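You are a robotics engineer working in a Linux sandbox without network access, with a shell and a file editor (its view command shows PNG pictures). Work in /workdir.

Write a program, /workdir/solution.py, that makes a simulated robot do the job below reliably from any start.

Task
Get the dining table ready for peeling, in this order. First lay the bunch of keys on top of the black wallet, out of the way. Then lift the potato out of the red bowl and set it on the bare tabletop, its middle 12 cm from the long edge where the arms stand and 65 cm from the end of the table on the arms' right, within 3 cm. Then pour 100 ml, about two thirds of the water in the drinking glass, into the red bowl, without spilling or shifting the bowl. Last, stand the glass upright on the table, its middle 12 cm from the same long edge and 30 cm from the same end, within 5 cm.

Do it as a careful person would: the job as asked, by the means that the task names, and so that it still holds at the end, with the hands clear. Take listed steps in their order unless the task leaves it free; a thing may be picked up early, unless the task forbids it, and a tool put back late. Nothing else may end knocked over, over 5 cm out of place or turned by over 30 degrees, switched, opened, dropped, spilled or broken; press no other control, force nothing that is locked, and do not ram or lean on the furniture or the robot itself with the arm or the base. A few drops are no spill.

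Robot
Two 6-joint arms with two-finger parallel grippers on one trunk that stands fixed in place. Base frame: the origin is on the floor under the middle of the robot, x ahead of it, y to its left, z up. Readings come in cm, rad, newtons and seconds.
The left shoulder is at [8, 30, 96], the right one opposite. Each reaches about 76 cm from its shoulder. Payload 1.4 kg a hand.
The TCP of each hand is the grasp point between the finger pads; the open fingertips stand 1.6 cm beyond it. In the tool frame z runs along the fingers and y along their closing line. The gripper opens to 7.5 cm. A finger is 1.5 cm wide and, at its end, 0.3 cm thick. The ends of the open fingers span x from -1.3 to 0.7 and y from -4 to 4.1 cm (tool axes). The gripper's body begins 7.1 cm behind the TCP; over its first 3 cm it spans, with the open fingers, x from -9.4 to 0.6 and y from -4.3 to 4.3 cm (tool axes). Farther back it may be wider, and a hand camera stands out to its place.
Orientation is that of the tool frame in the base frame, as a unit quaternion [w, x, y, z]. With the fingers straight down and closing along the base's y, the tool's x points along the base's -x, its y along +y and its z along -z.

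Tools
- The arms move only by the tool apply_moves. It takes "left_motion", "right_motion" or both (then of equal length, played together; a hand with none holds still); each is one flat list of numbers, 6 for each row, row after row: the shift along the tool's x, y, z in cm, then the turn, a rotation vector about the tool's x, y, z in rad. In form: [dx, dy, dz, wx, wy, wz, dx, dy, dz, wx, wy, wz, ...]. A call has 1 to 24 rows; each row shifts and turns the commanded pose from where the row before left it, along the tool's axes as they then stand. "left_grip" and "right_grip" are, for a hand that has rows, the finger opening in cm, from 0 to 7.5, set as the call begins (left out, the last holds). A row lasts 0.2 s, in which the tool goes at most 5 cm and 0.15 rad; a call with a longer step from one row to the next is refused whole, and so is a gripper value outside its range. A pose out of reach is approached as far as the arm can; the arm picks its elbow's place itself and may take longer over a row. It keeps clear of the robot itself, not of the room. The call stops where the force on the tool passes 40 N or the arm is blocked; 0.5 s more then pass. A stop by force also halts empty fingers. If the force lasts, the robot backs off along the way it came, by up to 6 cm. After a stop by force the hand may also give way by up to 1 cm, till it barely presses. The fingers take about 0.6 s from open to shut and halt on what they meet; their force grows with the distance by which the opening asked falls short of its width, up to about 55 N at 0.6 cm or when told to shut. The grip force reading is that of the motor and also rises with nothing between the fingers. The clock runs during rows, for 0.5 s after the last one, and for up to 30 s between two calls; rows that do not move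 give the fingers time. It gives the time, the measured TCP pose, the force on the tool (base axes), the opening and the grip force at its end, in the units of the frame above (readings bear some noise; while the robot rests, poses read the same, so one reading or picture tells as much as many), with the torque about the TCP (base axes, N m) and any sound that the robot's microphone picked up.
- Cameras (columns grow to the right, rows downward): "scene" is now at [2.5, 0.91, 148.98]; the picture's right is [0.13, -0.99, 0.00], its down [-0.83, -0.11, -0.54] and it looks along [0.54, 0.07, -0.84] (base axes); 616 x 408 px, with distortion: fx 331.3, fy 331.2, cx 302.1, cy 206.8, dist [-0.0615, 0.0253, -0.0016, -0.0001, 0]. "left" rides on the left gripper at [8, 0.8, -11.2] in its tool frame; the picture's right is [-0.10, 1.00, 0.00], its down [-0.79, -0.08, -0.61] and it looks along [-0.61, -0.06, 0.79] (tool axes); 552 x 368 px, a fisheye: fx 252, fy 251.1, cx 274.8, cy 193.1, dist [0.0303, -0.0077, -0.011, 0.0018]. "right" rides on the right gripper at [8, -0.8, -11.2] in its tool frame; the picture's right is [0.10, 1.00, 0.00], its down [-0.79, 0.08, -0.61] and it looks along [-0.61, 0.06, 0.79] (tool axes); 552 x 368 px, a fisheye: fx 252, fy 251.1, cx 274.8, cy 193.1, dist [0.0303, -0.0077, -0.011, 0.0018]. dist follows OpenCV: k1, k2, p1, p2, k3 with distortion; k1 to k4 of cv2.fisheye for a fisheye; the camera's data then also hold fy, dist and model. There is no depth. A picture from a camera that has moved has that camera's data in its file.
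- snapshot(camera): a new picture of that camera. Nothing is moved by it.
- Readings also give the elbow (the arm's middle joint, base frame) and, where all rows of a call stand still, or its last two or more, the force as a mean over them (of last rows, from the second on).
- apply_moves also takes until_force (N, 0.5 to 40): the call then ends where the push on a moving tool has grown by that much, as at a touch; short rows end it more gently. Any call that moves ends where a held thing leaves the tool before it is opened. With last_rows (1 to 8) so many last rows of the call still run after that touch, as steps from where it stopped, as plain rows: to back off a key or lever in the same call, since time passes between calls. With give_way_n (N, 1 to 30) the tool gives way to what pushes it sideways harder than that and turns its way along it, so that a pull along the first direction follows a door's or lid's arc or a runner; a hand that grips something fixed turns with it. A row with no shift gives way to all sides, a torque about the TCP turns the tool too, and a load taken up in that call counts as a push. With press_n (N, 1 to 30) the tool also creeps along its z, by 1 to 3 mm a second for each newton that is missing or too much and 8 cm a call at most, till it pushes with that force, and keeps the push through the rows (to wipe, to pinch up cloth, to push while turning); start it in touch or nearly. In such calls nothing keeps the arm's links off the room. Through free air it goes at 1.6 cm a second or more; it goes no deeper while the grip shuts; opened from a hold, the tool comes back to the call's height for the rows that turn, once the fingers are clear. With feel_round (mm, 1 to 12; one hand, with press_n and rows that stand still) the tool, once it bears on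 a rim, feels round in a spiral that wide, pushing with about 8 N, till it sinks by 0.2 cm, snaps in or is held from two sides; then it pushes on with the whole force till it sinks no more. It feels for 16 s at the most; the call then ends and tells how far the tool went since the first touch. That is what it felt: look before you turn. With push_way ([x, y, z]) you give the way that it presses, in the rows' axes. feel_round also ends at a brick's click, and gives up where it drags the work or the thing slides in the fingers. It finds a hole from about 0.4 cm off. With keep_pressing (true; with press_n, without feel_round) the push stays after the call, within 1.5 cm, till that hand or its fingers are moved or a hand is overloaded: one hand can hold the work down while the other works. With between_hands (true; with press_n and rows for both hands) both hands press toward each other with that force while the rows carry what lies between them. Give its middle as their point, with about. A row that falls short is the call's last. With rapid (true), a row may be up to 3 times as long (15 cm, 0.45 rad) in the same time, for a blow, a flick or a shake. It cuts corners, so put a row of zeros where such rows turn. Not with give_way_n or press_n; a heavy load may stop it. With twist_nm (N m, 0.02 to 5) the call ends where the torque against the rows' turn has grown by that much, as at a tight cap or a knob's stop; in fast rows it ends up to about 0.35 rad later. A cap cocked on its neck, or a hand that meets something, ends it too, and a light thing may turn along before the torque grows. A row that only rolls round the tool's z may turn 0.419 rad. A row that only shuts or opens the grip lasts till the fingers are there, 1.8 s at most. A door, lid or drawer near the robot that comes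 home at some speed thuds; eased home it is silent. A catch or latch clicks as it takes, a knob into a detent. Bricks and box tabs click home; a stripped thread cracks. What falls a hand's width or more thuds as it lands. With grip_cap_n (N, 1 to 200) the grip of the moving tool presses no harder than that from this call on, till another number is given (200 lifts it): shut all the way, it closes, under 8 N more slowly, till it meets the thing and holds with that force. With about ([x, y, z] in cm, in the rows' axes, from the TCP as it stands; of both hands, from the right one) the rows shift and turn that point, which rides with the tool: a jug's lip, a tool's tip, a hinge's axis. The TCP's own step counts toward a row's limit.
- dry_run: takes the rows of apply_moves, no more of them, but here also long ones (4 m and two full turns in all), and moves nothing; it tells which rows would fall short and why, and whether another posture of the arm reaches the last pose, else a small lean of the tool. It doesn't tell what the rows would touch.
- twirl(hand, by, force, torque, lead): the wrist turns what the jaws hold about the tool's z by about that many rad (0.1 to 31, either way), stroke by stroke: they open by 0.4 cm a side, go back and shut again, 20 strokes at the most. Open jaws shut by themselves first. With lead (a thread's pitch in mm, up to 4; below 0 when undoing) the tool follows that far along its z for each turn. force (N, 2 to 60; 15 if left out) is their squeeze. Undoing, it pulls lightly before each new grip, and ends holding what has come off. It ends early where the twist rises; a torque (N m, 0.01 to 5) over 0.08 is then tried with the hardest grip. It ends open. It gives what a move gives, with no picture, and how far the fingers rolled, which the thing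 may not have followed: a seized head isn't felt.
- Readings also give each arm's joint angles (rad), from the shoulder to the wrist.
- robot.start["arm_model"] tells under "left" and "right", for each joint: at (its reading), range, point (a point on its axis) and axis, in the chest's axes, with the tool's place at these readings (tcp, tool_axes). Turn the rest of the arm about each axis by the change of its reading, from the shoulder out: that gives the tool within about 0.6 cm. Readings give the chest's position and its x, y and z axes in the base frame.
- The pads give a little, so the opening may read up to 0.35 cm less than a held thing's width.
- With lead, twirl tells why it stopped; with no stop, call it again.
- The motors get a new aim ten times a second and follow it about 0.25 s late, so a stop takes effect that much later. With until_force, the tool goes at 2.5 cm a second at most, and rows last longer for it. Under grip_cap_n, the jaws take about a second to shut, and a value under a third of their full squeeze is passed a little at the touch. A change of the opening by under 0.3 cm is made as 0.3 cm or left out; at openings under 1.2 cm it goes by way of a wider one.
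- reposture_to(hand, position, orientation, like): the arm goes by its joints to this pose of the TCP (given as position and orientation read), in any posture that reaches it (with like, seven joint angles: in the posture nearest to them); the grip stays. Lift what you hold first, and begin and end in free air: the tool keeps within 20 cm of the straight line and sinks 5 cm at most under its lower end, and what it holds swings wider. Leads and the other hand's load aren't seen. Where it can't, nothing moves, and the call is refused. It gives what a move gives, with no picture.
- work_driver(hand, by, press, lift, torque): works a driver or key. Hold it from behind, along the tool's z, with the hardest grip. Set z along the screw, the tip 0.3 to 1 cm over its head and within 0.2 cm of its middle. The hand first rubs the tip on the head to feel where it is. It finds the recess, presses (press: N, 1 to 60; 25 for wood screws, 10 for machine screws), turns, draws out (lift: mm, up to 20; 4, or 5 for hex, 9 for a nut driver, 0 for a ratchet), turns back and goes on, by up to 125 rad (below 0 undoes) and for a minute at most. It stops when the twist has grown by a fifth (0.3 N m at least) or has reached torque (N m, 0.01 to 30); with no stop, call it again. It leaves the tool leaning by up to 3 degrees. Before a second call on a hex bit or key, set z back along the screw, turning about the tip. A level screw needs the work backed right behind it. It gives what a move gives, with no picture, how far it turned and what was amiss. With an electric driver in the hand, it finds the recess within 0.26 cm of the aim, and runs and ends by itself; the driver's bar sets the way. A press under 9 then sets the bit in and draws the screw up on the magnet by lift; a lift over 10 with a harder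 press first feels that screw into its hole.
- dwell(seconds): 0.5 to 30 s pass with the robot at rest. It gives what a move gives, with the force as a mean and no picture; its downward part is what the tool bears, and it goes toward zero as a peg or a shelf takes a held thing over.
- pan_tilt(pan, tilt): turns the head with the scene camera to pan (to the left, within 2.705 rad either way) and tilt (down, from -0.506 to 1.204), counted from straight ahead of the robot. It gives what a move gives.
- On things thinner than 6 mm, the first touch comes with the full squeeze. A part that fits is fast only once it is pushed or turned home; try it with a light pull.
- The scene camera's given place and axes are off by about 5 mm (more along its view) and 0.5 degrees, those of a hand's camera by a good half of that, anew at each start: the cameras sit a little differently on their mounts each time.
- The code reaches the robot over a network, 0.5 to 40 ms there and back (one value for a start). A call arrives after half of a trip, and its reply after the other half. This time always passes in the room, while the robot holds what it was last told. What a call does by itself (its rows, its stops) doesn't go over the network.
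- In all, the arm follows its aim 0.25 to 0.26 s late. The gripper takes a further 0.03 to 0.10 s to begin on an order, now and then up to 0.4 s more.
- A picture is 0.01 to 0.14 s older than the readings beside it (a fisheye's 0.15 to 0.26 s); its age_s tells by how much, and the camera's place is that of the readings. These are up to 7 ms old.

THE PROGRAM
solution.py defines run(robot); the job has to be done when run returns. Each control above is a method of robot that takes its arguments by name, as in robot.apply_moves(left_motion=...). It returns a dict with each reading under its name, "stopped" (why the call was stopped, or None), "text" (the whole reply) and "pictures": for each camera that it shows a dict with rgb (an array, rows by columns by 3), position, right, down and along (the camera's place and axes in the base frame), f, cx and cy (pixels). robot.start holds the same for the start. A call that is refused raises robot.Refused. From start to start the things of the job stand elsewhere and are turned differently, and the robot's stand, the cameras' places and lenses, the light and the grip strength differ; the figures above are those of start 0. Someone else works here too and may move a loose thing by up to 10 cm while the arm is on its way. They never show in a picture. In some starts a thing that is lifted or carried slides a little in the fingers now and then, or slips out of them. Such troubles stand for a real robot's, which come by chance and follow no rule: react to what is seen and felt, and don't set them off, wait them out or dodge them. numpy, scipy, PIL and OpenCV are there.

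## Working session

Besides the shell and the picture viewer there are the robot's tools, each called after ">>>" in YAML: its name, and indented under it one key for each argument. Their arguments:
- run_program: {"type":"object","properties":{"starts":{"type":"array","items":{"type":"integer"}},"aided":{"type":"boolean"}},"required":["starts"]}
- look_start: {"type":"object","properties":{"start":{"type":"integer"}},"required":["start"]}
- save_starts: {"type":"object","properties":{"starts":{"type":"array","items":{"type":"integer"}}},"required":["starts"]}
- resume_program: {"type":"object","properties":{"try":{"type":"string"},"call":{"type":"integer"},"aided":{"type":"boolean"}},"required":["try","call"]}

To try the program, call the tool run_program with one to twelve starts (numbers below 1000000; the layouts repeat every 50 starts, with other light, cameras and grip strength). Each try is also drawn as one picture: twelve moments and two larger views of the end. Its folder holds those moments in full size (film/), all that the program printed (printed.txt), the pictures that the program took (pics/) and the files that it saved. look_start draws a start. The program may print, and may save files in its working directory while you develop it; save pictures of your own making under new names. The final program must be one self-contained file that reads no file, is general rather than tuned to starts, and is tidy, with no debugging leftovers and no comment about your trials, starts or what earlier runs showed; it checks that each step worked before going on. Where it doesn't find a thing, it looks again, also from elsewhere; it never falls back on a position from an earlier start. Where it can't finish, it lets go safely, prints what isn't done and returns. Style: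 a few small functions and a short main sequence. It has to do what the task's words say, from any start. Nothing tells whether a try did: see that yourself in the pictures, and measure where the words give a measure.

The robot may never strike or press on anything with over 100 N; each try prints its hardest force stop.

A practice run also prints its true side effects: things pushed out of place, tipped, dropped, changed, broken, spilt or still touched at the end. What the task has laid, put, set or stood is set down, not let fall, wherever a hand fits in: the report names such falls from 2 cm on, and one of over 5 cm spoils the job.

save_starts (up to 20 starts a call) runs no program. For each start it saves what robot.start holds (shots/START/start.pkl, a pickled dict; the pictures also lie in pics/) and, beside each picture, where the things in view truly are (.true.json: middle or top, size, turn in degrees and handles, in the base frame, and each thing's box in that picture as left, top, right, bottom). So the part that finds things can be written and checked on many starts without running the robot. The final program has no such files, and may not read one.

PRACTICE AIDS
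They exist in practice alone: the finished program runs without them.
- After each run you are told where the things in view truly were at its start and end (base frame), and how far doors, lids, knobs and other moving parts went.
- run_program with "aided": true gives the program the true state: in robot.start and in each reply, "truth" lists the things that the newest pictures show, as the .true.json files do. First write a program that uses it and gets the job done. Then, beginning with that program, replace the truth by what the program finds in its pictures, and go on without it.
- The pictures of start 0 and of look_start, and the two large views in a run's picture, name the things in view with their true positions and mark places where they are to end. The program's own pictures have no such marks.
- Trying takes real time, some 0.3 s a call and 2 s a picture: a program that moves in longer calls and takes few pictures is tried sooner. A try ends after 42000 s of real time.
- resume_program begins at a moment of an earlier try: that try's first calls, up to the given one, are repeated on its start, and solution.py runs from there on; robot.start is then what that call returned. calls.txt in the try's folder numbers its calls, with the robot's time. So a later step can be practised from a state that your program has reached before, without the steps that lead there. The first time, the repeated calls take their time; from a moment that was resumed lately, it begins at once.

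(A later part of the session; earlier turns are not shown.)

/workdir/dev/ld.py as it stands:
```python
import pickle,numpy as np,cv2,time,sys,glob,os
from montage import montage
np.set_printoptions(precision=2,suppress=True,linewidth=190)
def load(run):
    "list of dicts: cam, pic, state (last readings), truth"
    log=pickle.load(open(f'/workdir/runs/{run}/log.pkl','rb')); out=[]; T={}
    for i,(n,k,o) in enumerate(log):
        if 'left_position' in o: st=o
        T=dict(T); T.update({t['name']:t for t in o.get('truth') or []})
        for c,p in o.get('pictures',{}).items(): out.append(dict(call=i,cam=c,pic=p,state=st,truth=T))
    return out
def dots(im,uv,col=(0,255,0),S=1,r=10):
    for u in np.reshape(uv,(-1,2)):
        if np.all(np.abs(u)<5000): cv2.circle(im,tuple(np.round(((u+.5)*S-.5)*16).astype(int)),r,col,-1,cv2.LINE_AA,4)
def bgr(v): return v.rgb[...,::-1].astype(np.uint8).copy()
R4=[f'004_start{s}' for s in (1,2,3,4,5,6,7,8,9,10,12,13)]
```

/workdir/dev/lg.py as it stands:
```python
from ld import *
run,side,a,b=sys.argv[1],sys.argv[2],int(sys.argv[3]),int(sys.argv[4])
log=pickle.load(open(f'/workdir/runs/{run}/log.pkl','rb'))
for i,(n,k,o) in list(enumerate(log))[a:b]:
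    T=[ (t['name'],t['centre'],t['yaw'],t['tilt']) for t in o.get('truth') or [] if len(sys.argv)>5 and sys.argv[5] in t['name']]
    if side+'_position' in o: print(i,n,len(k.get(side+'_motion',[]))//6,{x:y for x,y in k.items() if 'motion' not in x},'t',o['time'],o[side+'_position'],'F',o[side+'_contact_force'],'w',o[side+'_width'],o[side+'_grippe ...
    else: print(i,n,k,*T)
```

>>> run_program:
  starts: [216,217,218,219,250,251,252,253]
  aided: true

```text
start 216: the program ran to its end; ended at 344 s after 189 calls; force stops 0; side effects: glass tipped; spilled 149 ml or g; something was spilt; picture: runs/046_start216/film.png
truly, at the start (base frame, cm): bunch of keys middle [56.1, 2.2, 79.3], turned -46.0 degrees; wallet middle [56.5, 33.3, 79.9], turned 48.0 degrees; potato middle [61.0, -18.0, 81.7], turned 180.0 degrees; dining table top [87.0, 5.0, 79.0], turned -180.0 degrees; glass middle [50.1, -44.4, 84.5], turned 10.0 degrees; bowl middle [61.0, -18.0, 82.0], turned -180.0 degrees; charging plug middle [79.8, 25.4, 79.4], turned -108.0 degrees
truly, at the end (base frame, cm): bunch of keys middle [57.0, 33.6, 81.1], turned 71.0 degrees; wallet middle [56.5, 33.3, 79.9], turned 48.0 degrees; potato middle [59.5, 0.6, 81.2], turned -149.0 degrees; dining table top [87.0, 5.0, 79.0], turned -180.0 degrees; glass middle [59.3, -35.0, 82.0], turned -30.0 degrees; bowl middle [61.0, -18.0, 82.0], turned 180.0 degrees
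 tool; the commanded pose is now the measured one ]
Trouble: the hand does not hold the keys
57   head bowl q 0.89 [ 1.24  0.17  0.02 -1.95] at [ 62.24 -17.83]
57   head potato q 0.86 [ 1.8   0.2   0.01 -1.72] at [ 62.8 -17.8]
62   hand keys q 0.47 [-0.02 -0.11  0.49  1.75] at [57.28  7.79]
68 took keys left tcp-truth [-1.01  0.92  1.43] then [-0.1  -0.1  -0.14] w 4.4 pitch 41 delta 63
74   hand wallet q 0.74 [ 0.25  0.03 -0.11  1.04] at [56.75 33.33]
81 set down at [55.62 32.44 82.39]
86   head bowl q 0.89 [ 1.24  0.17  0.02 -1.24] at [ 62.24 -17.83]
86   head potato q 0.86 [ 1.81  0.2   0.   -2.38] at [ 62.81 -17.8 ]
86 SHIFT bowl [-7.48  0.18]
96   hand bowl q 0.85 [-0.17  0.1   0.05  4.57] at [ 60.83 -17.9 ]
Trouble: the bowl has been moved
102   head bowl q 0.89 [  1.24   0.18   0.02 -11.58] at [ 62.24 -17.82]
102   head potato q 0.86 [ 1.8   0.2   0.01 -1.4 ] at [ 62.8 -17.8]
107   hand bowl q 0.84 [-0.22  0.34  0.1   0.36] at [ 60.78 -17.66]
112 took potato right tcp-truth [0.04 0.39 0.6 ] then [-0.02  0.08  0.  ] w 5.57 pitch 43 delta 181
122 set down at [59.25  0.8  81.8 ]
128   head bowl q 0.90 [  1.1    0.23   0.06 -12.49] at [ 62.1  -17.77]
128 SHIFT glass [7.04 5.95]
128 SHIFT bowl [5.81 5.86]
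132   hand glass q 0.60 [  0.03   0.09   0.   -12.44] at [ 50.13 -44.31]
137   hand glass q 0.65 [ 0.11 -0.01 -0.09 -4.22] at [ 50.21 -44.41]
137   level 7.29 q 0.76 ml 149.9
140   hand glass q 0.61 [-0.18  0.07  0.04 -9.64] at [ 49.92 -44.33]
145 took glass right tcp-truth [-0.12 -0.18 -0.24] then [ 0.02  0.07 -0.  ] w 5.82 pitch 27 delta 28
149   held slide [-0.42 -0.04 -2.68] q 0.51 tilt 0.1 0 err [-0.08 -0.07  0.08]
152   head bowl q 0.90 [ 1.08  0.21  0.03 -2.77] at [ 62.08 -17.79]
   [call 155 stopped: stopped in row 7 (right hand): the held thing left the tool; the commanded pose is now the measured one ]
Trouble: the hand does not hold the glass
163   head bowl q 0.91 [ 0.97  0.19  0.02 -6.14] at [ 61.97 -17.81]
163   head glass q 0.34 [20.62 53.99  0.03 31.81] at [79.92 18.99]
166   head glass q 0.31 [20.29 52.93  0.01 35.18] at [79.59 17.93]
169   head glass q 0.33 [20.01 54.34  0.02 17.27] at [79.31 19.34]
174   hand glass q 0.20 [10.05 32.98  0.   25.45] at [69.35 -2.02]
178   hand glass q 0.23 [21.85 61.47  0.26 37.01] at [81.15 26.47]
184   hand glass q 0.24 [-1.45 34.84  0.1  28.66] at [57.85 -0.16]
188   hand glass q 0.24 [-0.91 -2.26  0.08 23.21] at [ 58.39 -37.26]
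Not found: glass
Not done: pour the water into the bowl
calls 189 cpu 53

start 217: the program ran to its end; ended at 276 s after 165 calls; force stops 0; side effects: potato was let fall 2 cm into its place; picture: runs/046_start217/film.png
truly, at the start (base frame, cm): bunch of keys middle [65.7, 2.8, 79.3], turned -98.0 degrees; wallet middle [61.7, 24.2, 79.9], turned 25.0 degrees; potato middle [61.0, -18.0, 81.7], turned 180.0 degrees; dining table top [87.0, 5.0, 79.0], turned -180.0 degrees; glass middle [63.6, -41.3, 84.5], turned 59.0 degrees; bowl middle [61.0, -18.0, 82.0], turned -180.0 degrees; charging plug middle [79.8, 25.4, 79.4], turned -108.0 degrees
truly, at the end (base frame, cm): bunch of keys middle [62.5, 24.2, 81.1], turned -70.0 degrees; wallet middle [61.7, 24.2, 79.9], turned 25.0 degrees; potato middle [59.0, -1.1, 81.2], turned -155.0 degrees; dining table top [87.0, 5.0, 79.0], turned -180.0 degrees; glass middle [59.8, -35.1, 84.5], turned 64.0 degrees; bowl middle [61.0, -18.0, 82.0], turned 180.0 degrees
16 table [0.62 0.29 0.1 ] 0.33
19   head potato q 0.89 [ 1.53  0.15  0.01 -1.77] at [ 62.53 -17.85]
19 SHIFT keys [-4.98  7.99]
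19 SHIFT wallet [-7.24  2.99]
29   hand keys q 0.84 [0.08 0.16 0.5  0.99] at [65.78  2.96]
34   hand keys q 0.80 [0.52 0.22 0.48 0.9 ] at [66.22  3.02]
40 took keys left tcp-truth [0.16 1.4  1.45] then [ 0.11 -0.14 -0.11] w 4.36 pitch 41 delta 290
45   hand wallet q 0.52 [ 0.45  0.43 -0.24 -2.22] at [62.15 24.63]
48   hand wallet q 0.64 [ 0.44  0.39 -0.27  1.17] at [62.14 24.59]
55 set down at [61.5  25.46 82.44]
61   head potato q 0.89 [ 1.52  0.16  0.01 -1.99] at [ 62.52 -17.84]
61 SHIFT bowl [-5.93  7.56]
71   hand bowl q 0.89 [-0.01  0.36 -0.06 -4.85] at [ 60.99 -17.64]
Trouble: the bowl has been moved
77   head potato q 0.89 [ 1.53  0.15  0.01 -0.82] at [ 62.53 -17.85]
82   hand bowl q 0.83 [-0.19  0.33  0.13 -8.16] at [ 60.81 -17.67]
87 took potato right tcp-truth [0.31 0.4  0.77] then [-0.14 -0.04 -0.44] w 5.58 pitch 43 delta 181
98 set down at [58.93  0.47 81.52]
104   head bowl q 0.92 [ 0.85  0.05  0.02 -1.16] at [ 61.85 -17.95]
104 SHIFT glass [-0.93  8.88]
104 SHIFT bowl [7.87 0.57]
108   hand glass q 0.61 [  0.06   0.23   0.12 -62.14] at [ 63.66 -41.07]
113   hand glass q 0.68 [  0.09  -0.04   0.07 -55.  ] at [ 63.69 -41.34]
113   level 7.33 q 0.75 ml 150.7
116   hand glass q 0.66 [ -0.18  -0.05   0.08 -49.83] at [ 63.42 -41.35]
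121 took glass right tcp-truth [ 0.03 -0.15 -0.15] then [ 0.05  0.07 -0.04] w 5.8 pitch 26 delta 70
126   held slide [-0.11 -0.12  0.17] q 0.46 tilt 0.5 1 err [-0.25 -0.09  0.33]
129   head bowl q 0.92 [0.83 0.04 0.03 9.35] at [ 61.83 -17.96]
135   held slide [-0.14 -0.06  0.3 ] q 0.42 tilt 0.4 1 err [-0.26  0.19  0.2 ]
135   head bowl q 0.92 [ 0.83  0.05  0.03 -4.62] at [ 61.83 -17.95]
135 path [0.21 1.1 ] elbow 1.42 foot [ 4.88 -0.    2.12]
146   held slide [-0.03 -0.13  0.2 ] q 0.44 tilt 0.4 0 err [-0.14  0.01  0.14]
155 set down at [ 58.88 -34.74  84.31]
160   hand glass q 0.67 [ -0.05   0.17  -0.12 -68.85] at [ 59.75 -34.93]
160   level 3.40 q 0.48 ml 55.0
165   head bowl q 0.87 [0.37 0.17 0.09 7.95] at [ 61.37 -17.83]
The table is ready.
calls 165 cpu 43

start 218: the program ran to its end; ended at 284 s after 177 calls; force stops 0; side effects: none; picture: runs/046_start218/film.png
truly, at the start (base frame, cm): bunch of keys middle [63.4, 15.2, 79.3], turned -170.0 degrees; wallet middle [67.5, 31.2, 79.9], turned 35.0 degrees; potato middle [66.0, -23.0, 81.7], turned 180.0 degrees; dining table top [92.0, 0.0, 79.0], turned -180.0 degrees; glass middle [63.3, -55.1, 84.5], turned 155.0 degrees; bowl middle [66.0, -23.0, 82.0], turned -180.0 degrees
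truly, at the end (base frame, cm): bunch of keys middle [68.3, 31.2, 81.1], turned -156.0 degrees; wallet middle [67.5, 31.2, 79.9], turned 35.0 degrees; potato middle [63.5, -5.9, 81.2], turned -156.0 degrees; dining table top [92.0, 0.0, 79.0], turned -180.0 degrees; glass middle [63.1, -41.0, 84.5], turned 165.0 degrees; bowl middle [66.0, -23.0, 82.0], turned 180.0 degrees
[ 7.68 -4.12]
19 SHIFT wallet [1.71 7.96]
29   hand keys q 0.39 [ -1.74 -12.39   0.52  10.06] at [61.66  2.81]
32   hand keys q 0.37 [ -1.17 -12.46   0.51   9.28] at [62.23  2.74]
37   hand keys q 0.47 [  3.16   0.33   0.53 -79.49] at [66.56 15.53]
42   hand keys q 0.84 [-0.05  0.36  0.49  0.48] at [63.35 15.56]
47   hand keys q 0.87 [-0.01  0.18  0.5   1.57] at [63.39 15.38]
53 took keys left tcp-truth [0.62 0.27 1.2 ] then [0.13 0.   0.01] w 4.28 pitch 41 delta 200
58   hand wallet q 0.54 [ 0.17  0.5  -0.1   0.64] at [67.67 31.7 ]
61   hand wallet q 0.58 [0.29 0.09 0.07 1.04] at [67.79 31.29]
69 set down at [68.51 31.53 82.31]
75   head potato q 0.83 [ 0.95 -0.8   0.   -1.74] at [ 66.95 -23.8 ]
75   head wallet q 0.73 [ 0.16 -0.73 -0.01  0.68] at [67.66 30.47]
75 SHIFT bowl [ 1.39 -7.74]
85   hand bowl q 0.80 [ 0.34 -0.32  0.22 -6.23] at [ 66.34 -23.32]
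Trouble: the bowl has been moved
91   head bowl q 0.88 [-0.06 -0.87  0.05 -3.29] at [ 65.94 -23.87]
91   head wallet q 0.73 [ 0.17 -0.74 -0.01  0.6 ] at [67.67 30.46]
96   hand bowl q 0.85 [-0.16  0.25  0.16  1.77] at [ 65.84 -22.75]
101 took potato right tcp-truth [0.17 0.29 0.73] then [-0.15  0.02 -0.4 ] w 5.58 pitch 43 delta 182
112 set down at [63.24 -5.55 81.52]
118   head bowl q 0.89 [ 0.16 -0.71  0.03  5.21] at [ 66.16 -23.71]
118   head wallet q 0.73 [ 0.16 -0.75 -0.01  0.48] at [67.66 30.45]
118 SHIFT glass [7.01 1.02]
118 SHIFT bowl [-7.6  -3.04]
122   hand glass q 0.66 [ 0.56 -0.06 -0.11 17.1 ] at [ 63.86 -55.16]
127   hand glass q 0.66 [ 0.42 -0.3  -0.11 18.72] at [ 63.72 -55.4 ]
127   level 7.29 q 0.79 ml 149.9
130   hand glass q 0.70 [ 0.4  -0.2  -0.08 30.58] at [ 63.7 -55.3]
135 took glass right tcp-truth [ 0.56 -0.25 -0.04] then [0. 0. 0.] w 6.34 pitch 27 delta 179
140   held slide [-0.03 -0.02  0.04] q 0.47 tilt 0.8 1 err [0.48 0.02 0.22]
143   head bowl q 0.90 [-0.09 -0.87  0.05 -2.1 ] at [ 65.91 -23.87]
149   held slide [-0.03  0.02 -0.02] q 0.42 tilt 1.2 2 err [ 0.46  0.4  -0.06]
149   head bowl q 0.90 [ 0.16 -0.71  0.04  2.94] at [ 66.16 -23.71]
149 path [0.1 1.1] elbow 1.20 foot [ 4.96 -0.    2.29]
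160   held slide [-0.03 -0.06 -0.01] q 0.46 tilt 0.7 3 err [ 0.38  0.08 -0.13]
169 set down at [ 63.24 -40.63  84.46]
172   hand glass q 0.68 [ 0.26 -0.1  -0.29 13.79] at [ 63.36 -41.1 ]
172   level 3.50 q 0.59 ml 57.2
177   head bowl q 0.86 [-0.19 -0.65  0.09  8.87] at [ 65.81 -23.65]
177   head wallet q 0.73 [ 0.14 -0.73 -0.01 -0.11] at [67.64 30.47]
The table is ready.
calls 177 cpu 44

start 219: the program ran to its end; ended at 278 s after 172 calls; force stops 0; side effects: none; picture: runs/046_start219/film.png
truly, at the start (base frame, cm): bunch of keys middle [53.2, 16.7, 79.3], turned -134.0 degrees; wallet middle [53.0, 40.7, 79.9], turned 92.0 degrees; potato middle [61.0, -13.0, 81.7], turned 180.0 degrees; dining table top [87.0, 10.0, 79.0], turned -180.0 degrees; glass middle [54.1, -34.0, 84.5], turned -100.0 degrees; bowl middle [61.0, -13.0, 82.0], turned -180.0 degrees; charging plug middle [79.8, 30.4, 79.4], turned -108.0 degrees
truly, at the end (base frame, cm): bunch of keys middle [53.8, 40.7, 81.1], turned -94.0 degrees; wallet middle [53.0, 40.7, 79.9], turned 92.0 degrees; potato middle [58.4, 5.3, 81.2], turned -144.0 degrees; dining table top [87.0, 10.0, 79.0], turned -180.0 degrees; glass middle [59.2, -30.1, 84.5], turned -100.0 degrees; bowl middle [61.0, -13.0, 82.0], turned 180.0 degrees
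16 table [ 0.08  0.27 -0.15] 0.42
19 SHIFT keys [ 8.33 -1.14]
19 SHIFT wallet [ 1.   -8.86]
29   hand keys q 0.39 [  1.21  -3.71   0.53 -28.32] at [54.41 12.99]
32   hand keys q 0.39 [  1.08  -3.8    0.52 -25.37] at [54.28 12.9 ]
35   hand keys q 0.36 [  0.21 -14.74   0.53 -11.67] at [53.41  1.96]
40   hand keys q 0.48 [ 0.18  0.24  0.51 -5.4 ] at [53.38 16.94]
45   hand keys q 0.81 [-0.07 -0.01  0.5   0.55] at [53.13 16.69]
51 took keys left tcp-truth [0.52 0.77 1.26] then [ 0.08 -0.07 -0.07] w 4.4 pitch 41 delta 247
56   hand wallet q 0.47 [ 1.02  0.74 -0.16 -5.05] at [54.02 41.44]
59   hand wallet q 0.62 [-0.13  0.14  0.16  0.88] at [52.87 40.84]
66 set down at [53.05 41.8  82.29]
71 SHIFT bowl [-5.03  6.99]
81   hand bowl q 0.89 [ 0.04  0.23 -0.03  2.5 ] at [ 61.04 -12.77]
Trouble: the bowl has been moved
92   hand bowl q 0.83 [ 0.05  0.18 -0.06  6.95] at [ 61.05 -12.82]
97 took potato right tcp-truth [0.43 0.25 0.49] then [-0.35 -0.09 -0.39] w 5.59 pitch 43 delta 182
107 set down at [58.1   5.29 81.3 ]
113   head bowl q 0.91 [ 0.13 -0.06  0.02  2.5 ] at [ 61.13 -13.06]
113 SHIFT glass [9.79 0.46]
113 SHIFT bowl [-7.13  0.23]
117   hand glass q 0.44 [  0.26   0.07  -0.08 -84.57] at [ 54.36 -33.93]
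122   hand glass q 0.62 [ -0.03  -0.16  -0.27 -70.  ] at [ 54.07 -34.16]
122   level 7.34 q 0.74 ml 151.0
125   hand glass q 0.62 [ -0.16  -0.16  -0.13 -81.16] at [ 53.94 -34.16]
130 took glass right tcp-truth [-0.13 -0.16 -0.36] then [ 0.    0.07 -0.06] w 6.25 pitch 27 delta 265
135   held slide [ 0.12 -0.08 -0.02] q 0.45 tilt 0.3 2 err [-0.14 -0.1   0.  ]
138   head bowl q 0.92 [ 0.09 -0.1   0.02 -1.74] at [ 61.09 -13.1 ]
144   held slide [ 0.1  -0.1  -0.03] q 0.36 tilt 0.5 3 err [-0.21  0.26 -0.03]
144   head bowl q 0.92 [ 0.07 -0.1   0.02  2.02] at [ 61.07 -13.1 ]
144 path [0.3 1.1] elbow 1.47 foot [ 4.54 -0.    2.3 ]
155   held slide [ 0.1  -0.11 -0.08] q 0.36 tilt 0.7 3 err [-0.24 -0.13  0.1 ]
164 set down at [ 58.1  -29.74  84.09]
167   hand glass q 0.63 [ -0.21  -0.06  -0.08 -81.88] at [ 58.99 -30.16]
167   level 3.29 q 0.58 ml 52.4
172   head bowl q 0.86 [-0.18  0.24  0.16 17.57] at [ 60.82 -12.76]
The table is ready.
calls 172 cpu 47

start 250: the program ran to its end; ended at 299 s after 184 calls; force stops 0; side effects: none; picture: runs/046_start250/film.png
truly, at the start (base frame, cm): bunch of keys middle [55.2, 14.4, 79.3], turned 88.0 degrees; wallet middle [69.0, 33.9, 79.9], turned -4.0 degrees; potato middle [66.0, -13.0, 81.7], turned 180.0 degrees; dining table top [92.0, 10.0, 79.0], turned -180.0 degrees; glass middle [68.0, -39.2, 84.5], turned -62.0 degrees; bowl middle [66.0, -13.0, 82.0], turned -180.0 degrees
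truly, at the end (base frame, cm): bunch of keys middle [69.3, 34.4, 81.1], turned 116.0 degrees; wallet middle [69.0, 33.9, 79.9], turned -4.0 degrees; potato middle [62.5, 4.9, 81.2], turned -145.0 degrees; dining table top [92.0, 10.0, 79.0], turned -180.0 degrees; glass middle [63.6, -30.0, 84.5], turned -60.0 degrees; bowl middle [66.0, -13.0, 82.0], turned -180.0 degrees
16 table [-0.3   0.22 -0.78] 0.39
19 SHIFT keys [ 6.2  -5.02]
19 SHIFT wallet [-1.93 -8.92]
29   hand keys q 0.52 [  2.14   0.43   0.49 -84.05] at [57.34 14.83]
34   hand keys q 0.81 [-0.15  0.13  0.53  4.01] at [55.05 14.53]
39   hand keys q 0.81 [-0.01  0.1   0.53  3.25] at [55.19 14.5 ]
45 took keys left tcp-truth [-0.23 -0.6   1.17] then [0.13 0.05 0.01] w 4.38 pitch 41 delta 109
50   hand wallet q 0.50 [ 0.56 -0.53 -0.14  9.7 ] at [69.56 33.37]
53   hand wallet q 0.65 [ 0.14 -0.19 -0.14 -0.38] at [69.14 33.71]
61 set down at [69.33 33.07 82.28]
67 SHIFT bowl [5.5  5.21]
77   hand bowl q 0.52 [0.51 0.22 0.05 9.16] at [ 66.51 -12.78]
80   hand bowl q 0.65 [0.37 0.42 0.02 3.72] at [ 66.37 -12.58]
85   hand bowl q 0.52 [ 1.02  0.22 -0.08 -5.92] at [ 67.02 -12.78]
90   hand bowl q 0.82 [ 0.43 -0.12 -0.18  3.96] at [ 66.43 -13.12]
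Trouble: the bowl has been moved
95   head bowl q 0.91 [-0.22 -0.15  0.03  1.82] at [ 65.78 -13.15]
100   hand bowl q 0.81 [ 0.15  0.17 -0.18 -2.37] at [ 66.15 -12.83]
105 took potato right tcp-truth [0.65 0.53 0.62] then [-0.34 -0.05 -0.44] w 5.59 pitch 42 delta 182
117 set down at [62.74  5.22 81.38]
123   head bowl q 0.90 [-0.49 -0.1   0.07 -6.89] at [ 65.51 -13.1 ]
123 SHIFT glass [ 3.58 -7.08]
123 SHIFT bowl [-7.9   5.87]
127   hand glass q 0.61 [-0.01 -0.   -0.24 64.25] at [ 67.99 -39.2 ]
132   hand glass q 0.62 [ 0.09  0.03 -0.27 72.01] at [ 68.09 -39.17]
132   level 7.32 q 0.72 ml 150.5
135   hand glass q 0.60 [ 0.05 -0.11 -0.27 60.42] at [ 68.05 -39.31]
140 took glass right tcp-truth [ 0.13 -0.23 -0.19] then [0.04 0.11 0.05] w 6.23 pitch 26 delta 306
145   held slide [-0.25 -0.18 -0.11] q 0.41 tilt 0.3 1 err [-0.15  0.13  0.21]
148   head bowl q 0.91 [-0.49 -0.1   0.07  5.65] at [ 65.51 -13.1 ]
154   held slide [-0.28 -0.11 -0.12] q 0.33 tilt 0.7 2 err [-0.16  0.25 -0.01]
154   head bowl q 0.91 [-0.46 -0.1   0.08 -6.52] at [ 65.54 -13.1 ]
154 path [0.28 1.1 ] elbow 1.14 foot [ 4.84 -0.    2.3 ]
165   held slide [ 0.33 -0.05 -0.33] q 0.36 tilt 0.7 1 err [ 0.2  -0.05 -0.21]
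174 set down at [ 62.81 -29.8   84.36]
179   hand glass q 0.57 [-0.09 -0.06 -0.24 48.49] at [ 63.51 -30.06]
179   level 3.10 q 0.44 ml 48.1
184   head bowl q 0.87 [-0.66  0.16  0.1  -5.79] at [ 65.34 -12.84]
The table is ready.
calls 184 cpu 49

start 251: the program ran to its end; ended at 293 s after 173 calls; force stops 0; side effects: none; picture: runs/046_start251/film.png
truly, at the start (base frame, cm): bunch of keys middle [65.5, 7.4, 79.3], turned 179.0 degrees; wallet middle [51.3, 37.5, 79.9], turned 40.0 degrees; potato middle [61.0, -13.0, 81.7], turned 180.0 degrees; dining table top [87.0, 10.0, 79.0], turned -180.0 degrees; glass middle [53.1, -31.7, 84.5], turned 25.0 degrees; bowl middle [61.0, -13.0, 82.0], turned -180.0 degrees; charging plug middle [79.8, 30.4, 79.4], turned -108.0 degrees
truly, at the end (base frame, cm): bunch of keys middle [51.6, 37.8, 81.1], turned -146.0 degrees; wallet middle [51.3, 37.5, 79.9], turned 40.0 degrees; potato middle [57.7, 4.8, 81.2], turned -144.0 degrees; dining table top [87.0, 10.0, 79.0], turned -180.0 degrees; glass middle [57.8, -30.0, 84.5], turned 51.0 degrees; bowl middle [61.0, -13.0, 82.0], turned 180.0 degrees
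16 table [-0.65  0.01  0.51] 0.32
19   head glass q 0.67 [ -1.33  -0.11   0.08 -27.79] at [ 51.77 -31.81]
19 SHIFT keys [-9.39 -2.88]
19 SHIFT wallet [-0.37 -8.25]
29   hand keys q 0.83 [ 0.27 -0.22  0.53  1.89] at [65.77  7.18]
34   hand keys q 0.81 [ 0.12 -0.1   0.52  1.  ] at [65.62  7.3 ]
40 took keys left tcp-truth [ 1.01 -0.02  1.47] then [ 0.26 -0.09  0.05] w 4.3 pitch 41 delta 200
46   hand wallet q 0.50 [ 1.55  0.65 -0.28 -0.12] at [52.85 38.15]
49   hand wallet q 0.53 [ 0.12 -0.06  0.01  0.65] at [51.42 37.44]
56 set down at [52.41 38.02 82.62]
61   head glass q 0.67 [ -1.33  -0.11   0.08 -28.39] at [ 51.77 -31.81]
61 SHIFT bowl [ 9.48 -2.12]
71   hand bowl q 0.41 [ 0.5   0.5   0.05 -7.39] at [ 61.5 -12.5]
74   hand bowl q 0.46 [ 0.39  0.43 -0.    3.04] at [ 61.39 -12.57]
79   hand bowl q 0.69 [ 0.55  0.02  0.04 -6.05] at [ 61.55 -12.98]
Trouble: the bowl has been moved
85   head glass q 0.67 [ -1.33  -0.12   0.08 -26.99] at [ 51.77 -31.82]
90   hand bowl q 0.82 [-0.05  0.24 -0.11  0.18] at [ 60.95 -12.76]
95 took potato right tcp-truth [0.34 0.45 0.59] then [-0.34 -0.09 -0.36] w 5.59 pitch 43 delta 182
107 set down at [57.4   5.04 81.43]
113   head bowl q 0.92 [-0.49 -0.44  0.03 -1.39] at [ 60.51 -13.44]
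113   head glass q 0.67 [ -1.33  -0.11   0.08 -27.78] at [ 51.77 -31.81]
113 SHIFT glass [8.14 0.06]
113 SHIFT bowl [-7.09 -6.93]
118   hand glass q 0.52 [  0.    -0.03  -0.07 -31.76] at [ 53.1  -31.73]
123   hand glass q 0.61 [  0.11  -0.05  -0.2  -17.45] at [ 53.21 -31.75]
123   level 7.34 q 0.68 ml 151.1
126   hand glass q 0.57 [  0.08   0.04  -0.19 -32.36] at [ 53.18 -31.66]
131 took glass right tcp-truth [0.29 0.22 2.35] then [-0.01 -0.28 -0.1 ] w 6.53 pitch 18 delta 50
135   held slide [ 0.15 -0.08 -0.11] q 0.53 tilt 1.0 1 err [ 0.11 -0.15 -0.05]
138   head bowl q 0.92 [-0.49 -0.43  0.04 -6.81] at [ 60.51 -13.43]
144   held slide [ 0.16 -0.03 -0.1 ] q 0.49 tilt 1.1 1 err [ 0.17 -0.08 -0.15]
144   head bowl q 0.92 [-0.53 -0.43  0.03  4.05] at [ 60.47 -13.43]
144 path [0.3 1.1] elbow 1.46 foot [ 7.43 -0.    2.19]
154   held slide [ 0.18 -0.06 -0.11] q 0.51 tilt 0.6 1 err [ 0.16 -0.15 -0.15]
163 set down at [ 57.58 -30.01  86.75]
168   hand glass q 0.57 [ -0.03  -0.14  -0.17 -41.34] at [ 57.77 -30.14]
168   level 3.18 q 0.46 ml 50.0
173   head bowl q 0.88 [-0.98 -0.3   0.17  2.81] at [ 60.02 -13.3 ]
173   head glass q 0.66 [ -1.2   -0.14   0.12 -49.61] at [ 56.6  -30.14]
The table is ready.
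calls 173 cpu 48

start 252: the program ran to its end; ended at 319 s after 182 calls; force stops 0; side effects: none; picture: runs/046_start252/film.png
truly, at the start (base frame, cm): bunch of keys middle [67.7, 23.8, 79.3], turned 73.0 degrees; wallet middle [54.6, 31.0, 79.9], turned 49.0 degrees; potato middle [61.0, -13.0, 81.7], turned 180.0 degrees; dining table top [87.0, 10.0, 79.0], turned -180.0 degrees; glass middle [63.7, -35.4, 84.5], turned 107.0 degrees; bowl middle [61.0, -13.0, 82.0], turned -180.0 degrees; charging plug middle [79.8, 30.4, 79.4], turned -108.0 degrees
truly, at the end (base frame, cm): bunch of keys middle [55.2, 30.9, 81.1], turned 74.0 degrees; wallet middle [54.6, 31.1, 79.9], turned 49.0 degrees; potato middle [58.6, 5.6, 81.2], turned -144.0 degrees; dining table top [87.0, 10.0, 79.0], turned -180.0 degrees; glass middle [59.0, -29.3, 84.5], turned 103.0 degrees; bowl middle [61.0, -13.0, 82.0], turned 180.0 degrees
16 table [0.26 0.48 0.12] 0.43
19 SHIFT keys [-1.93 -8.78]
19 SHIFT wallet [ 4.68 -6.75]
29   hand keys q 0.54 [-1.73 -1.83  0.5   5.69] at [65.97 21.97]
34   hand keys q 0.72 [-2.4   1.34  0.46  1.36] at [65.3  25.14]
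39   hand keys q 0.69 [-1.18 -1.24  0.52 20.17] at [66.52 22.56]
43   hand keys q 0.71 [-1.89  2.    0.46  0.49] at [65.81 25.8 ]
48   hand keys q 0.64 [-1.2  -0.66  0.47 23.7 ] at [66.5  23.14]
Trouble: the hand's camera does not find the keys
58   hand keys q 0.81 [-0.35 -0.23  0.53  0.39] at [67.35 23.57]
64 took keys left tcp-truth [-1.3  -1.36  1.35] then [ 0.07  0.02 -0.16] w 4.42 pitch 41 delta 63
69   hand wallet q 0.68 [-0.11 -0.2  -0.12 -2.29] at [54.49 30.8 ]
76 set down at [53.72 29.7  82.29]
81 SHIFT bowl [ 4.  -6.3]
91   hand bowl q 0.76 [ 0.39 -0.38  0.02 -3.07] at [ 61.39 -13.38]
Trouble: the bowl has been moved
97   head bowl q 0.91 [0.57 0.14 0.01 2.62] at [ 61.57 -12.86]
97   head potato q 0.88 [ 1.17  0.31  0.01 -2.35] at [ 62.17 -12.69]
102   hand bowl q 0.82 [ 0.12  0.16 -0.06 -1.47] at [ 61.12 -12.84]
106 took potato right tcp-truth [ 0.26 -0.01  0.52] then [ 0.1  -0.04  0.04] w 5.58 pitch 44 delta 182
116 set down at [58.47  5.6  81.77]
122   head bowl q 0.90 [0.29 0.22 0.03 7.11] at [ 61.29 -12.78]
122 SHIFT glass [-7.91  2.54]
122 SHIFT bowl [-0.32 -8.07]
127   hand glass q 0.54 [-0.15 -0.19 -0.17 72.66] at [ 63.55 -35.59]
132   hand glass q 0.66 [ 0.02 -0.17 -0.08 77.77] at [ 63.72 -35.57]
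132   level 7.23 q 0.75 ml 148.2
135   hand glass q 0.62 [ 0.13 -0.21 -0.2  72.1 ] at [ 63.83 -35.61]
140 took glass right tcp-truth [ 0.02 -0.23  0.17] then [ 0.    0.15 -0.05] w 6.12 pitch 26 delta 101
145   held slide [ 0.13  0.07 -0.13] q 0.40 tilt 0.2 1 err [ 0.29  0.13 -0.08]
148   head bowl q 0.91 [ 0.16  0.13  0.04 -4.52] at [ 61.16 -12.87]
154   held slide [ 0.12  0.07 -0.23] q 0.39 tilt 0.8 0 err [ 0.32  0.21 -0.21]
154   head bowl q 0.91 [ 0.17  0.14  0.04 -4.28] at [ 61.17 -12.86]
154 path [0.3 1.1] elbow 1.36 foot [ 4.98 -0.    2.61]
165   held slide [ 0.11  0.06 -0.1 ] q 0.39 tilt 0.4 1 err [ 0.22 -0.12 -0.18]
174 set down at [ 58.17 -29.49  84.62]
177   hand glass q 0.58 [ 0.08 -0.21 -0.17 81.28] at [ 59.08 -29.51]
177   level 3.49 q 0.66 ml 57.0
182   head bowl q 0.86 [-0.06  0.52  0.09  4.74] at [ 60.94 -12.48]
The table is ready.
calls 182 cpu 54

start 253: the program ran to its end; ended at 261 s after 160 calls; force stops 0; side effects: none; picture: runs/046_start253/film.png
truly, at the start (base frame, cm): bunch of keys middle [67.5, 13.4, 79.3], turned -12.0 degrees; wallet middle [64.9, 35.5, 79.9], turned -107.0 degrees; potato middle [61.0, -18.0, 81.7], turned 180.0 degrees; dining table top [87.0, 5.0, 79.0], turned -180.0 degrees; glass middle [62.7, -44.4, 84.5], turned -46.0 degrees; bowl middle [61.0, -18.0, 82.0], turned -180.0 degrees; charging plug middle [79.8, 25.4, 79.4], turned -108.0 degrees
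truly, at the end (base frame, cm): bunch of keys middle [65.2, 35.5, 81.1], turned 29.0 degrees; wallet middle [64.9, 35.5, 79.9], turned -107.0 degrees; potato middle [58.6, -0.3, 81.2], turned -144.0 degrees; dining table top [87.0, 5.0, 79.0], turned -180.0 degrees; glass middle [59.0, -35.1, 84.5], turned -30.0 degrees; bowl middle [61.0, -18.0, 82.0], turned 180.0 degrees
16 table [ 0.27 -0.12  0.31] 0.35
19 SHIFT keys [-7.85 -0.81]
19 SHIFT wallet [-5.88 -4.83]
29   hand keys q 0.81 [0.19 0.04 0.54 0.22] at [67.69 13.44]
34   hand keys q 0.83 [ 0.04 -0.04  0.53  0.33] at [67.54 13.36]
40 took keys left tcp-truth [-1.56  0.65  1.41] then [ 0.15 -0.07 -0.07] w 4.29 pitch 41 delta 15
45   hand wallet q 0.72 [0.15 0.03 0.05 1.78] at [65.05 35.53]
48   hand wallet q 0.70 [-0.31  0.26 -0.04 -1.86] at [64.59 35.76]
55 set down at [63.04 35.5  82.44]
61 SHIFT bowl [ 2.28 -8.52]
71   hand bowl q 0.73 [ 0.23  0.15  0.2  -5.28] at [ 61.23 -17.85]
Trouble: the bowl has been moved
82   hand bowl q 0.80 [ 0.11  0.24 -0.14 -6.27] at [ 61.11 -17.76]
86 took potato right tcp-truth [0.4  0.21 0.5 ] then [ 0.13  0.03 -0.04] w 5.59 pitch 44 delta 183
96 set down at [58.64  0.08 81.66]
102   head bowl q 0.89 [ 0.32 -0.27  0.03 -2.6 ] at [ 61.32 -18.27]
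102 SHIFT glass [-6.2  4.3]
102 SHIFT bowl [ 1.72 -9.48]
106   hand glass q 0.54 [ 0.09 -0.06 -0.35 52.96] at [ 62.79 -44.46]
111   hand glass q 0.59 [ 0.12 -0.28 -0.27 41.35] at [ 62.82 -44.68]
111   level 7.29 q 0.70 ml 149.7
114   hand glass q 0.58 [ 0.25 -0.26 -0.29 51.51] at [ 62.95 -44.66]
119 took glass right tcp-truth [ 0.28 -0.33 -0.24] then [-0.01 -0.04  0.  ] w 5.97 pitch 27 delta 328
124   held slide [-0.08  0.14 -0.15] q 0.44 tilt 0.9 2 err [ 0.41 -0.13  0.1 ]
127   head bowl q 0.90 [ 0.23 -0.31  0.04  4.76] at [ 61.23 -18.31]
133   held slide [-0.1   0.12 -0.18] q 0.39 tilt 0.9 1 err [ 0.33  0.17 -0.07]
133   head bowl q 0.90 [ 0.31 -0.29  0.04 -0.82] at [ 61.31 -18.29]
133 path [0.21 1.1 ] elbow 1.59 foot [4.71 0.   2.35]
144   held slide [-0.11  0.14 -0.18] q 0.43 tilt 0.3 1 err [ 0.23 -0.09 -0.13]
152 set down at [ 58.32 -35.11  84.26]
155   hand glass q 0.57 [ 0.14 -0.22 -0.3  26.93] at [ 59.14 -35.32]
155   level 3.44 q 0.58 ml 56.0
160   head bowl q 0.85 [ 0.04 -0.08  0.11 -2.95] at [ 61.04 -18.08]
The table is ready.
calls 160 cpu 43
```

```bash
cd /workdir/dev; python3 lg.py 046_start216 right 140 160 glass | cut -c1-260; echo; python3 lg.py 046_start217 right 86 100 potato | cut -c1-260
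```

```text
140 snapshot {'camera': 'right'} ('glass', [50.1, -44.4, 84.5], 10.0, 0)
141 apply_moves 2 {'right_grip': 7.5} t 261.9 [45.08, -42.21, 83.02] F [-1.4, 1.8, 4.1] w 7.48 0.1  ('glass', [50.1, -44.4, 84.5], 10.0, 0)
142 apply_moves 6 {} t 263.6 [50.43, -44.21, 83.03] F [-3.5, 1.1, 1.0] w 7.48 0.1  ('glass', [50.1, -44.4, 84.5], 10.0, 0)
143 dwell 0 {'seconds': 1.5} t 265.6 [50.43, -44.22, 83.05] F [-2.8, 1.3, 1.7] w 7.48 0.1  ('glass', [50.1, -44.4, 84.5], 10.0, 0)
144 apply_moves 5 {'grip_cap_n': 8, 'right_grip': 0.0} t 268.4 [50.48, -44.16, 83.07] F [-1.6, 1.6, 1.6] w 5.85 12.6  ('glass', [50.1, -44.4, 84.5], 9.0, 1)
145 apply_moves 5 {'grip_cap_n': 35, 'right_grip': 0.0} t 269.9 [50.47, -44.17, 83.07] F [-2.1, 0.4, 1.6] w 5.82 32.5  ('glass', [50.1, -44.4, 84.5], 8.0, 1)
146 apply_moves 3 {} t 271.1 [49.2, -43.7, 83.37] F [-2.1, 0.9, -5.4] w 5.82 32.6  ('glass', [48.8, -44.1, 84.7], 8.0, 5)
147 apply_moves 3 {} t 272.7 [50.31, -44.18, 85.98] F [1.4, -0.1, -3.5] w 6.08 35.4  ('glass', [49.5, -44.2, 84.6], 5.0, 0)
148 dwell 0 {'seconds': 0.5} t 273.8 [50.31, -44.19, 85.98] F [1.8, 0.1, -3.8] w 6.08 36.3  ('glass', [49.5, -44.2, 84.7], 5.0, 0)
149 snapshot {'camera': 'right'} ('glass', [49.5, -44.2, 84.7], 5.0, 0)
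150 pan_tilt 0 {'pan': 0.0, 'tilt': 0.85} t 275.1 [50.31, -44.19, 85.98] F [2.0, 0.1, -4.2] w 6.08 35.6  ('glass', [49.5, -44.2, 84.7], 5.0, 0)
151 dwell 0 {'seconds': 0.5} t 276.1 [50.31, -44.19, 85.99] F [1.9, -0.2, -3.9] w 6.08 35.2  ('glass', [49.5, -44.2, 84.7], 5.0, 0)
152 snapshot {'camera': 'scene'} ('glass', [49.5, -44.2, 84.7], 5.0, 0)
153 apply_moves 3 {} t 277.4 [49.95, -44.09, 87.49] F [-0.1, 0.0, -6.9] w 6.08 35.8  ('glass', [49.1, -44.1, 86.1], 5.0, 1)
154 apply_moves 2 {} t 278.3 [50.18, -43.98, 88.07] F [-0.8, -0.8, -7.0] w 6.08 35.9  ('glass', [49.3, -44.2, 86.7], 5.0, 0)
155 apply_moves 9 {} t 280.6 [58.6, -35.9, 91.09] F [-0.2, -0.1, 0.0] w 3.22 0.1 stopped in row 7 (right hand): the held thing left the tool; the commanded pose is now the measured one ('glass', [59.5, -34.8, 82.1], -28.0, 87)
156 apply_moves 5 {'right_grip': 5.720000000000001} t 282.3 [58.59, -35.94, 91.09] F [0.1, -0.4, -0.1] w 5.71 0.0  ('glass', [59.2, -35.0, 82.0], -30.0, 88)
157 apply_moves 10 {} t 284.9 [49.73, -35.75, 93.29] F [3.2, 0.2, -0.5] w 5.71 0.0  ('glass', [59.3, -35.0, 82.0], -30.0, 88)
158 apply_moves 2 {'right_grip': 7.5} t 286.1 [49.68, -35.72, 93.3] F [3.9, -0.3, -0.3] w 7.5 0.0  ('glass', [59.3, -35.0, 82.0], -30.0, 88)
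159 apply_moves 2 {} t 287.0 [49.49, -35.81, 95.44] F [0.9, 0.2, -4.4] w 7.5 0.0  ('glass', [59.3, -35.0, 82.0], -30.0, 88)

86 dwell 0 {'seconds': 1.5} t 153.3 [61.43, -17.7, 81.72] F [-4.4, -2.2, 2.4] w 6.98 0.1  ('potato', [61.0, -18.0, 81.7], 180.0, 0)
87 apply_moves 5 {'grip_cap_n': 25, 'right_grip': 0.0} t 155.8 [61.33, -17.75, 81.33] F [-3.5, -1.6, 3.0] w 5.58 23.2  ('potato', [61.0, -17.7, 81.7], -180.0, 0)
88 apply_moves 8 {} t 158.0 [60.24, -17.79, 86.01] F [0.1, -0.6, -3.8] w 5.58 22.8  ('potato', [59.8, -17.7, 86.2], -179.0, 4)
89 apply_moves 3 {} t 159.2 [61.26, -17.98, 88.48] F [-1.4, -0.1, -3.0] w 5.58 22.7  ('potato', [60.8, -17.6, 88.7], -179.0, 0)
90 apply_moves 12 {} t 162.2 [58.98, -0.28, 88.72] F [-7.3, -4.2, -2.0] w 5.58 23.1  ('potato', [58.8, -0.2, 88.9], -150.0, 1)
91 apply_moves 6 {} t 164.0 [59.21, 0.27, 83.14] F [-1.7, 0.1, 0.9] w 5.58 22.8  ('potato', [59.0, 0.4, 83.3], -149.0, 1)
92 apply_moves 2 {} t 164.9 [58.82, -0.23, 82.08] F [11.4, 7.4, -3.1] w 5.58 22.7  ('potato', [58.4, 0.1, 82.1], -149.0, 2)
93 apply_moves 2 {} t 165.9 [58.82, 0.14, 82.97] F [2.1, 0.9, -4.6] w 5.58 22.8  ('potato', [58.6, 0.2, 83.1], -149.0, 0)
94 apply_moves 2 {} t 166.8 [59.44, 0.14, 83.13] F [-9.8, -4.8, -0.9] w 5.58 22.4  ('potato', [59.1, 0.4, 83.3], -149.0, 1)
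95 apply_moves 2 {} t 167.8 [59.27, 0.07, 83.24] F [-3.7, -2.9, -3.2] w 5.58 22.9  ('potato', [58.9, 0.3, 83.4], -149.0, 0)
96 apply_moves 5 {'right_grip': 7.5} t 169.5 [59.6, 0.22, 83.86] F [-0.3, -1.2, -2.6] w 7.49 0.1  ('potato', [59.0, -1.1, 81.2], -155.0, 0)
97 apply_moves 7 {} t 171.5 [56.99, -1.25, 89.41] F [9.4, 5.8, -1.8] w 7.49 0.1  ('potato', [59.0, -1.1, 81.2], -155.0, 0)
98 apply_moves 2 {'right_grip': 7.5} t 172.4 [56.97, -1.26, 89.37] F [4.9, 2.5, -1.3] w 7.49 0.1  ('potato', [59.0, -1.1, 81.2], -155.0, 0)
99 apply_moves 3 {} t 173.6 [56.82, -1.45, 96.13] F [-1.8, -0.9, -2.8] w 7.49 0.1  ('potato', [59.0, -1.1, 81.2], -155.0, 0)
```

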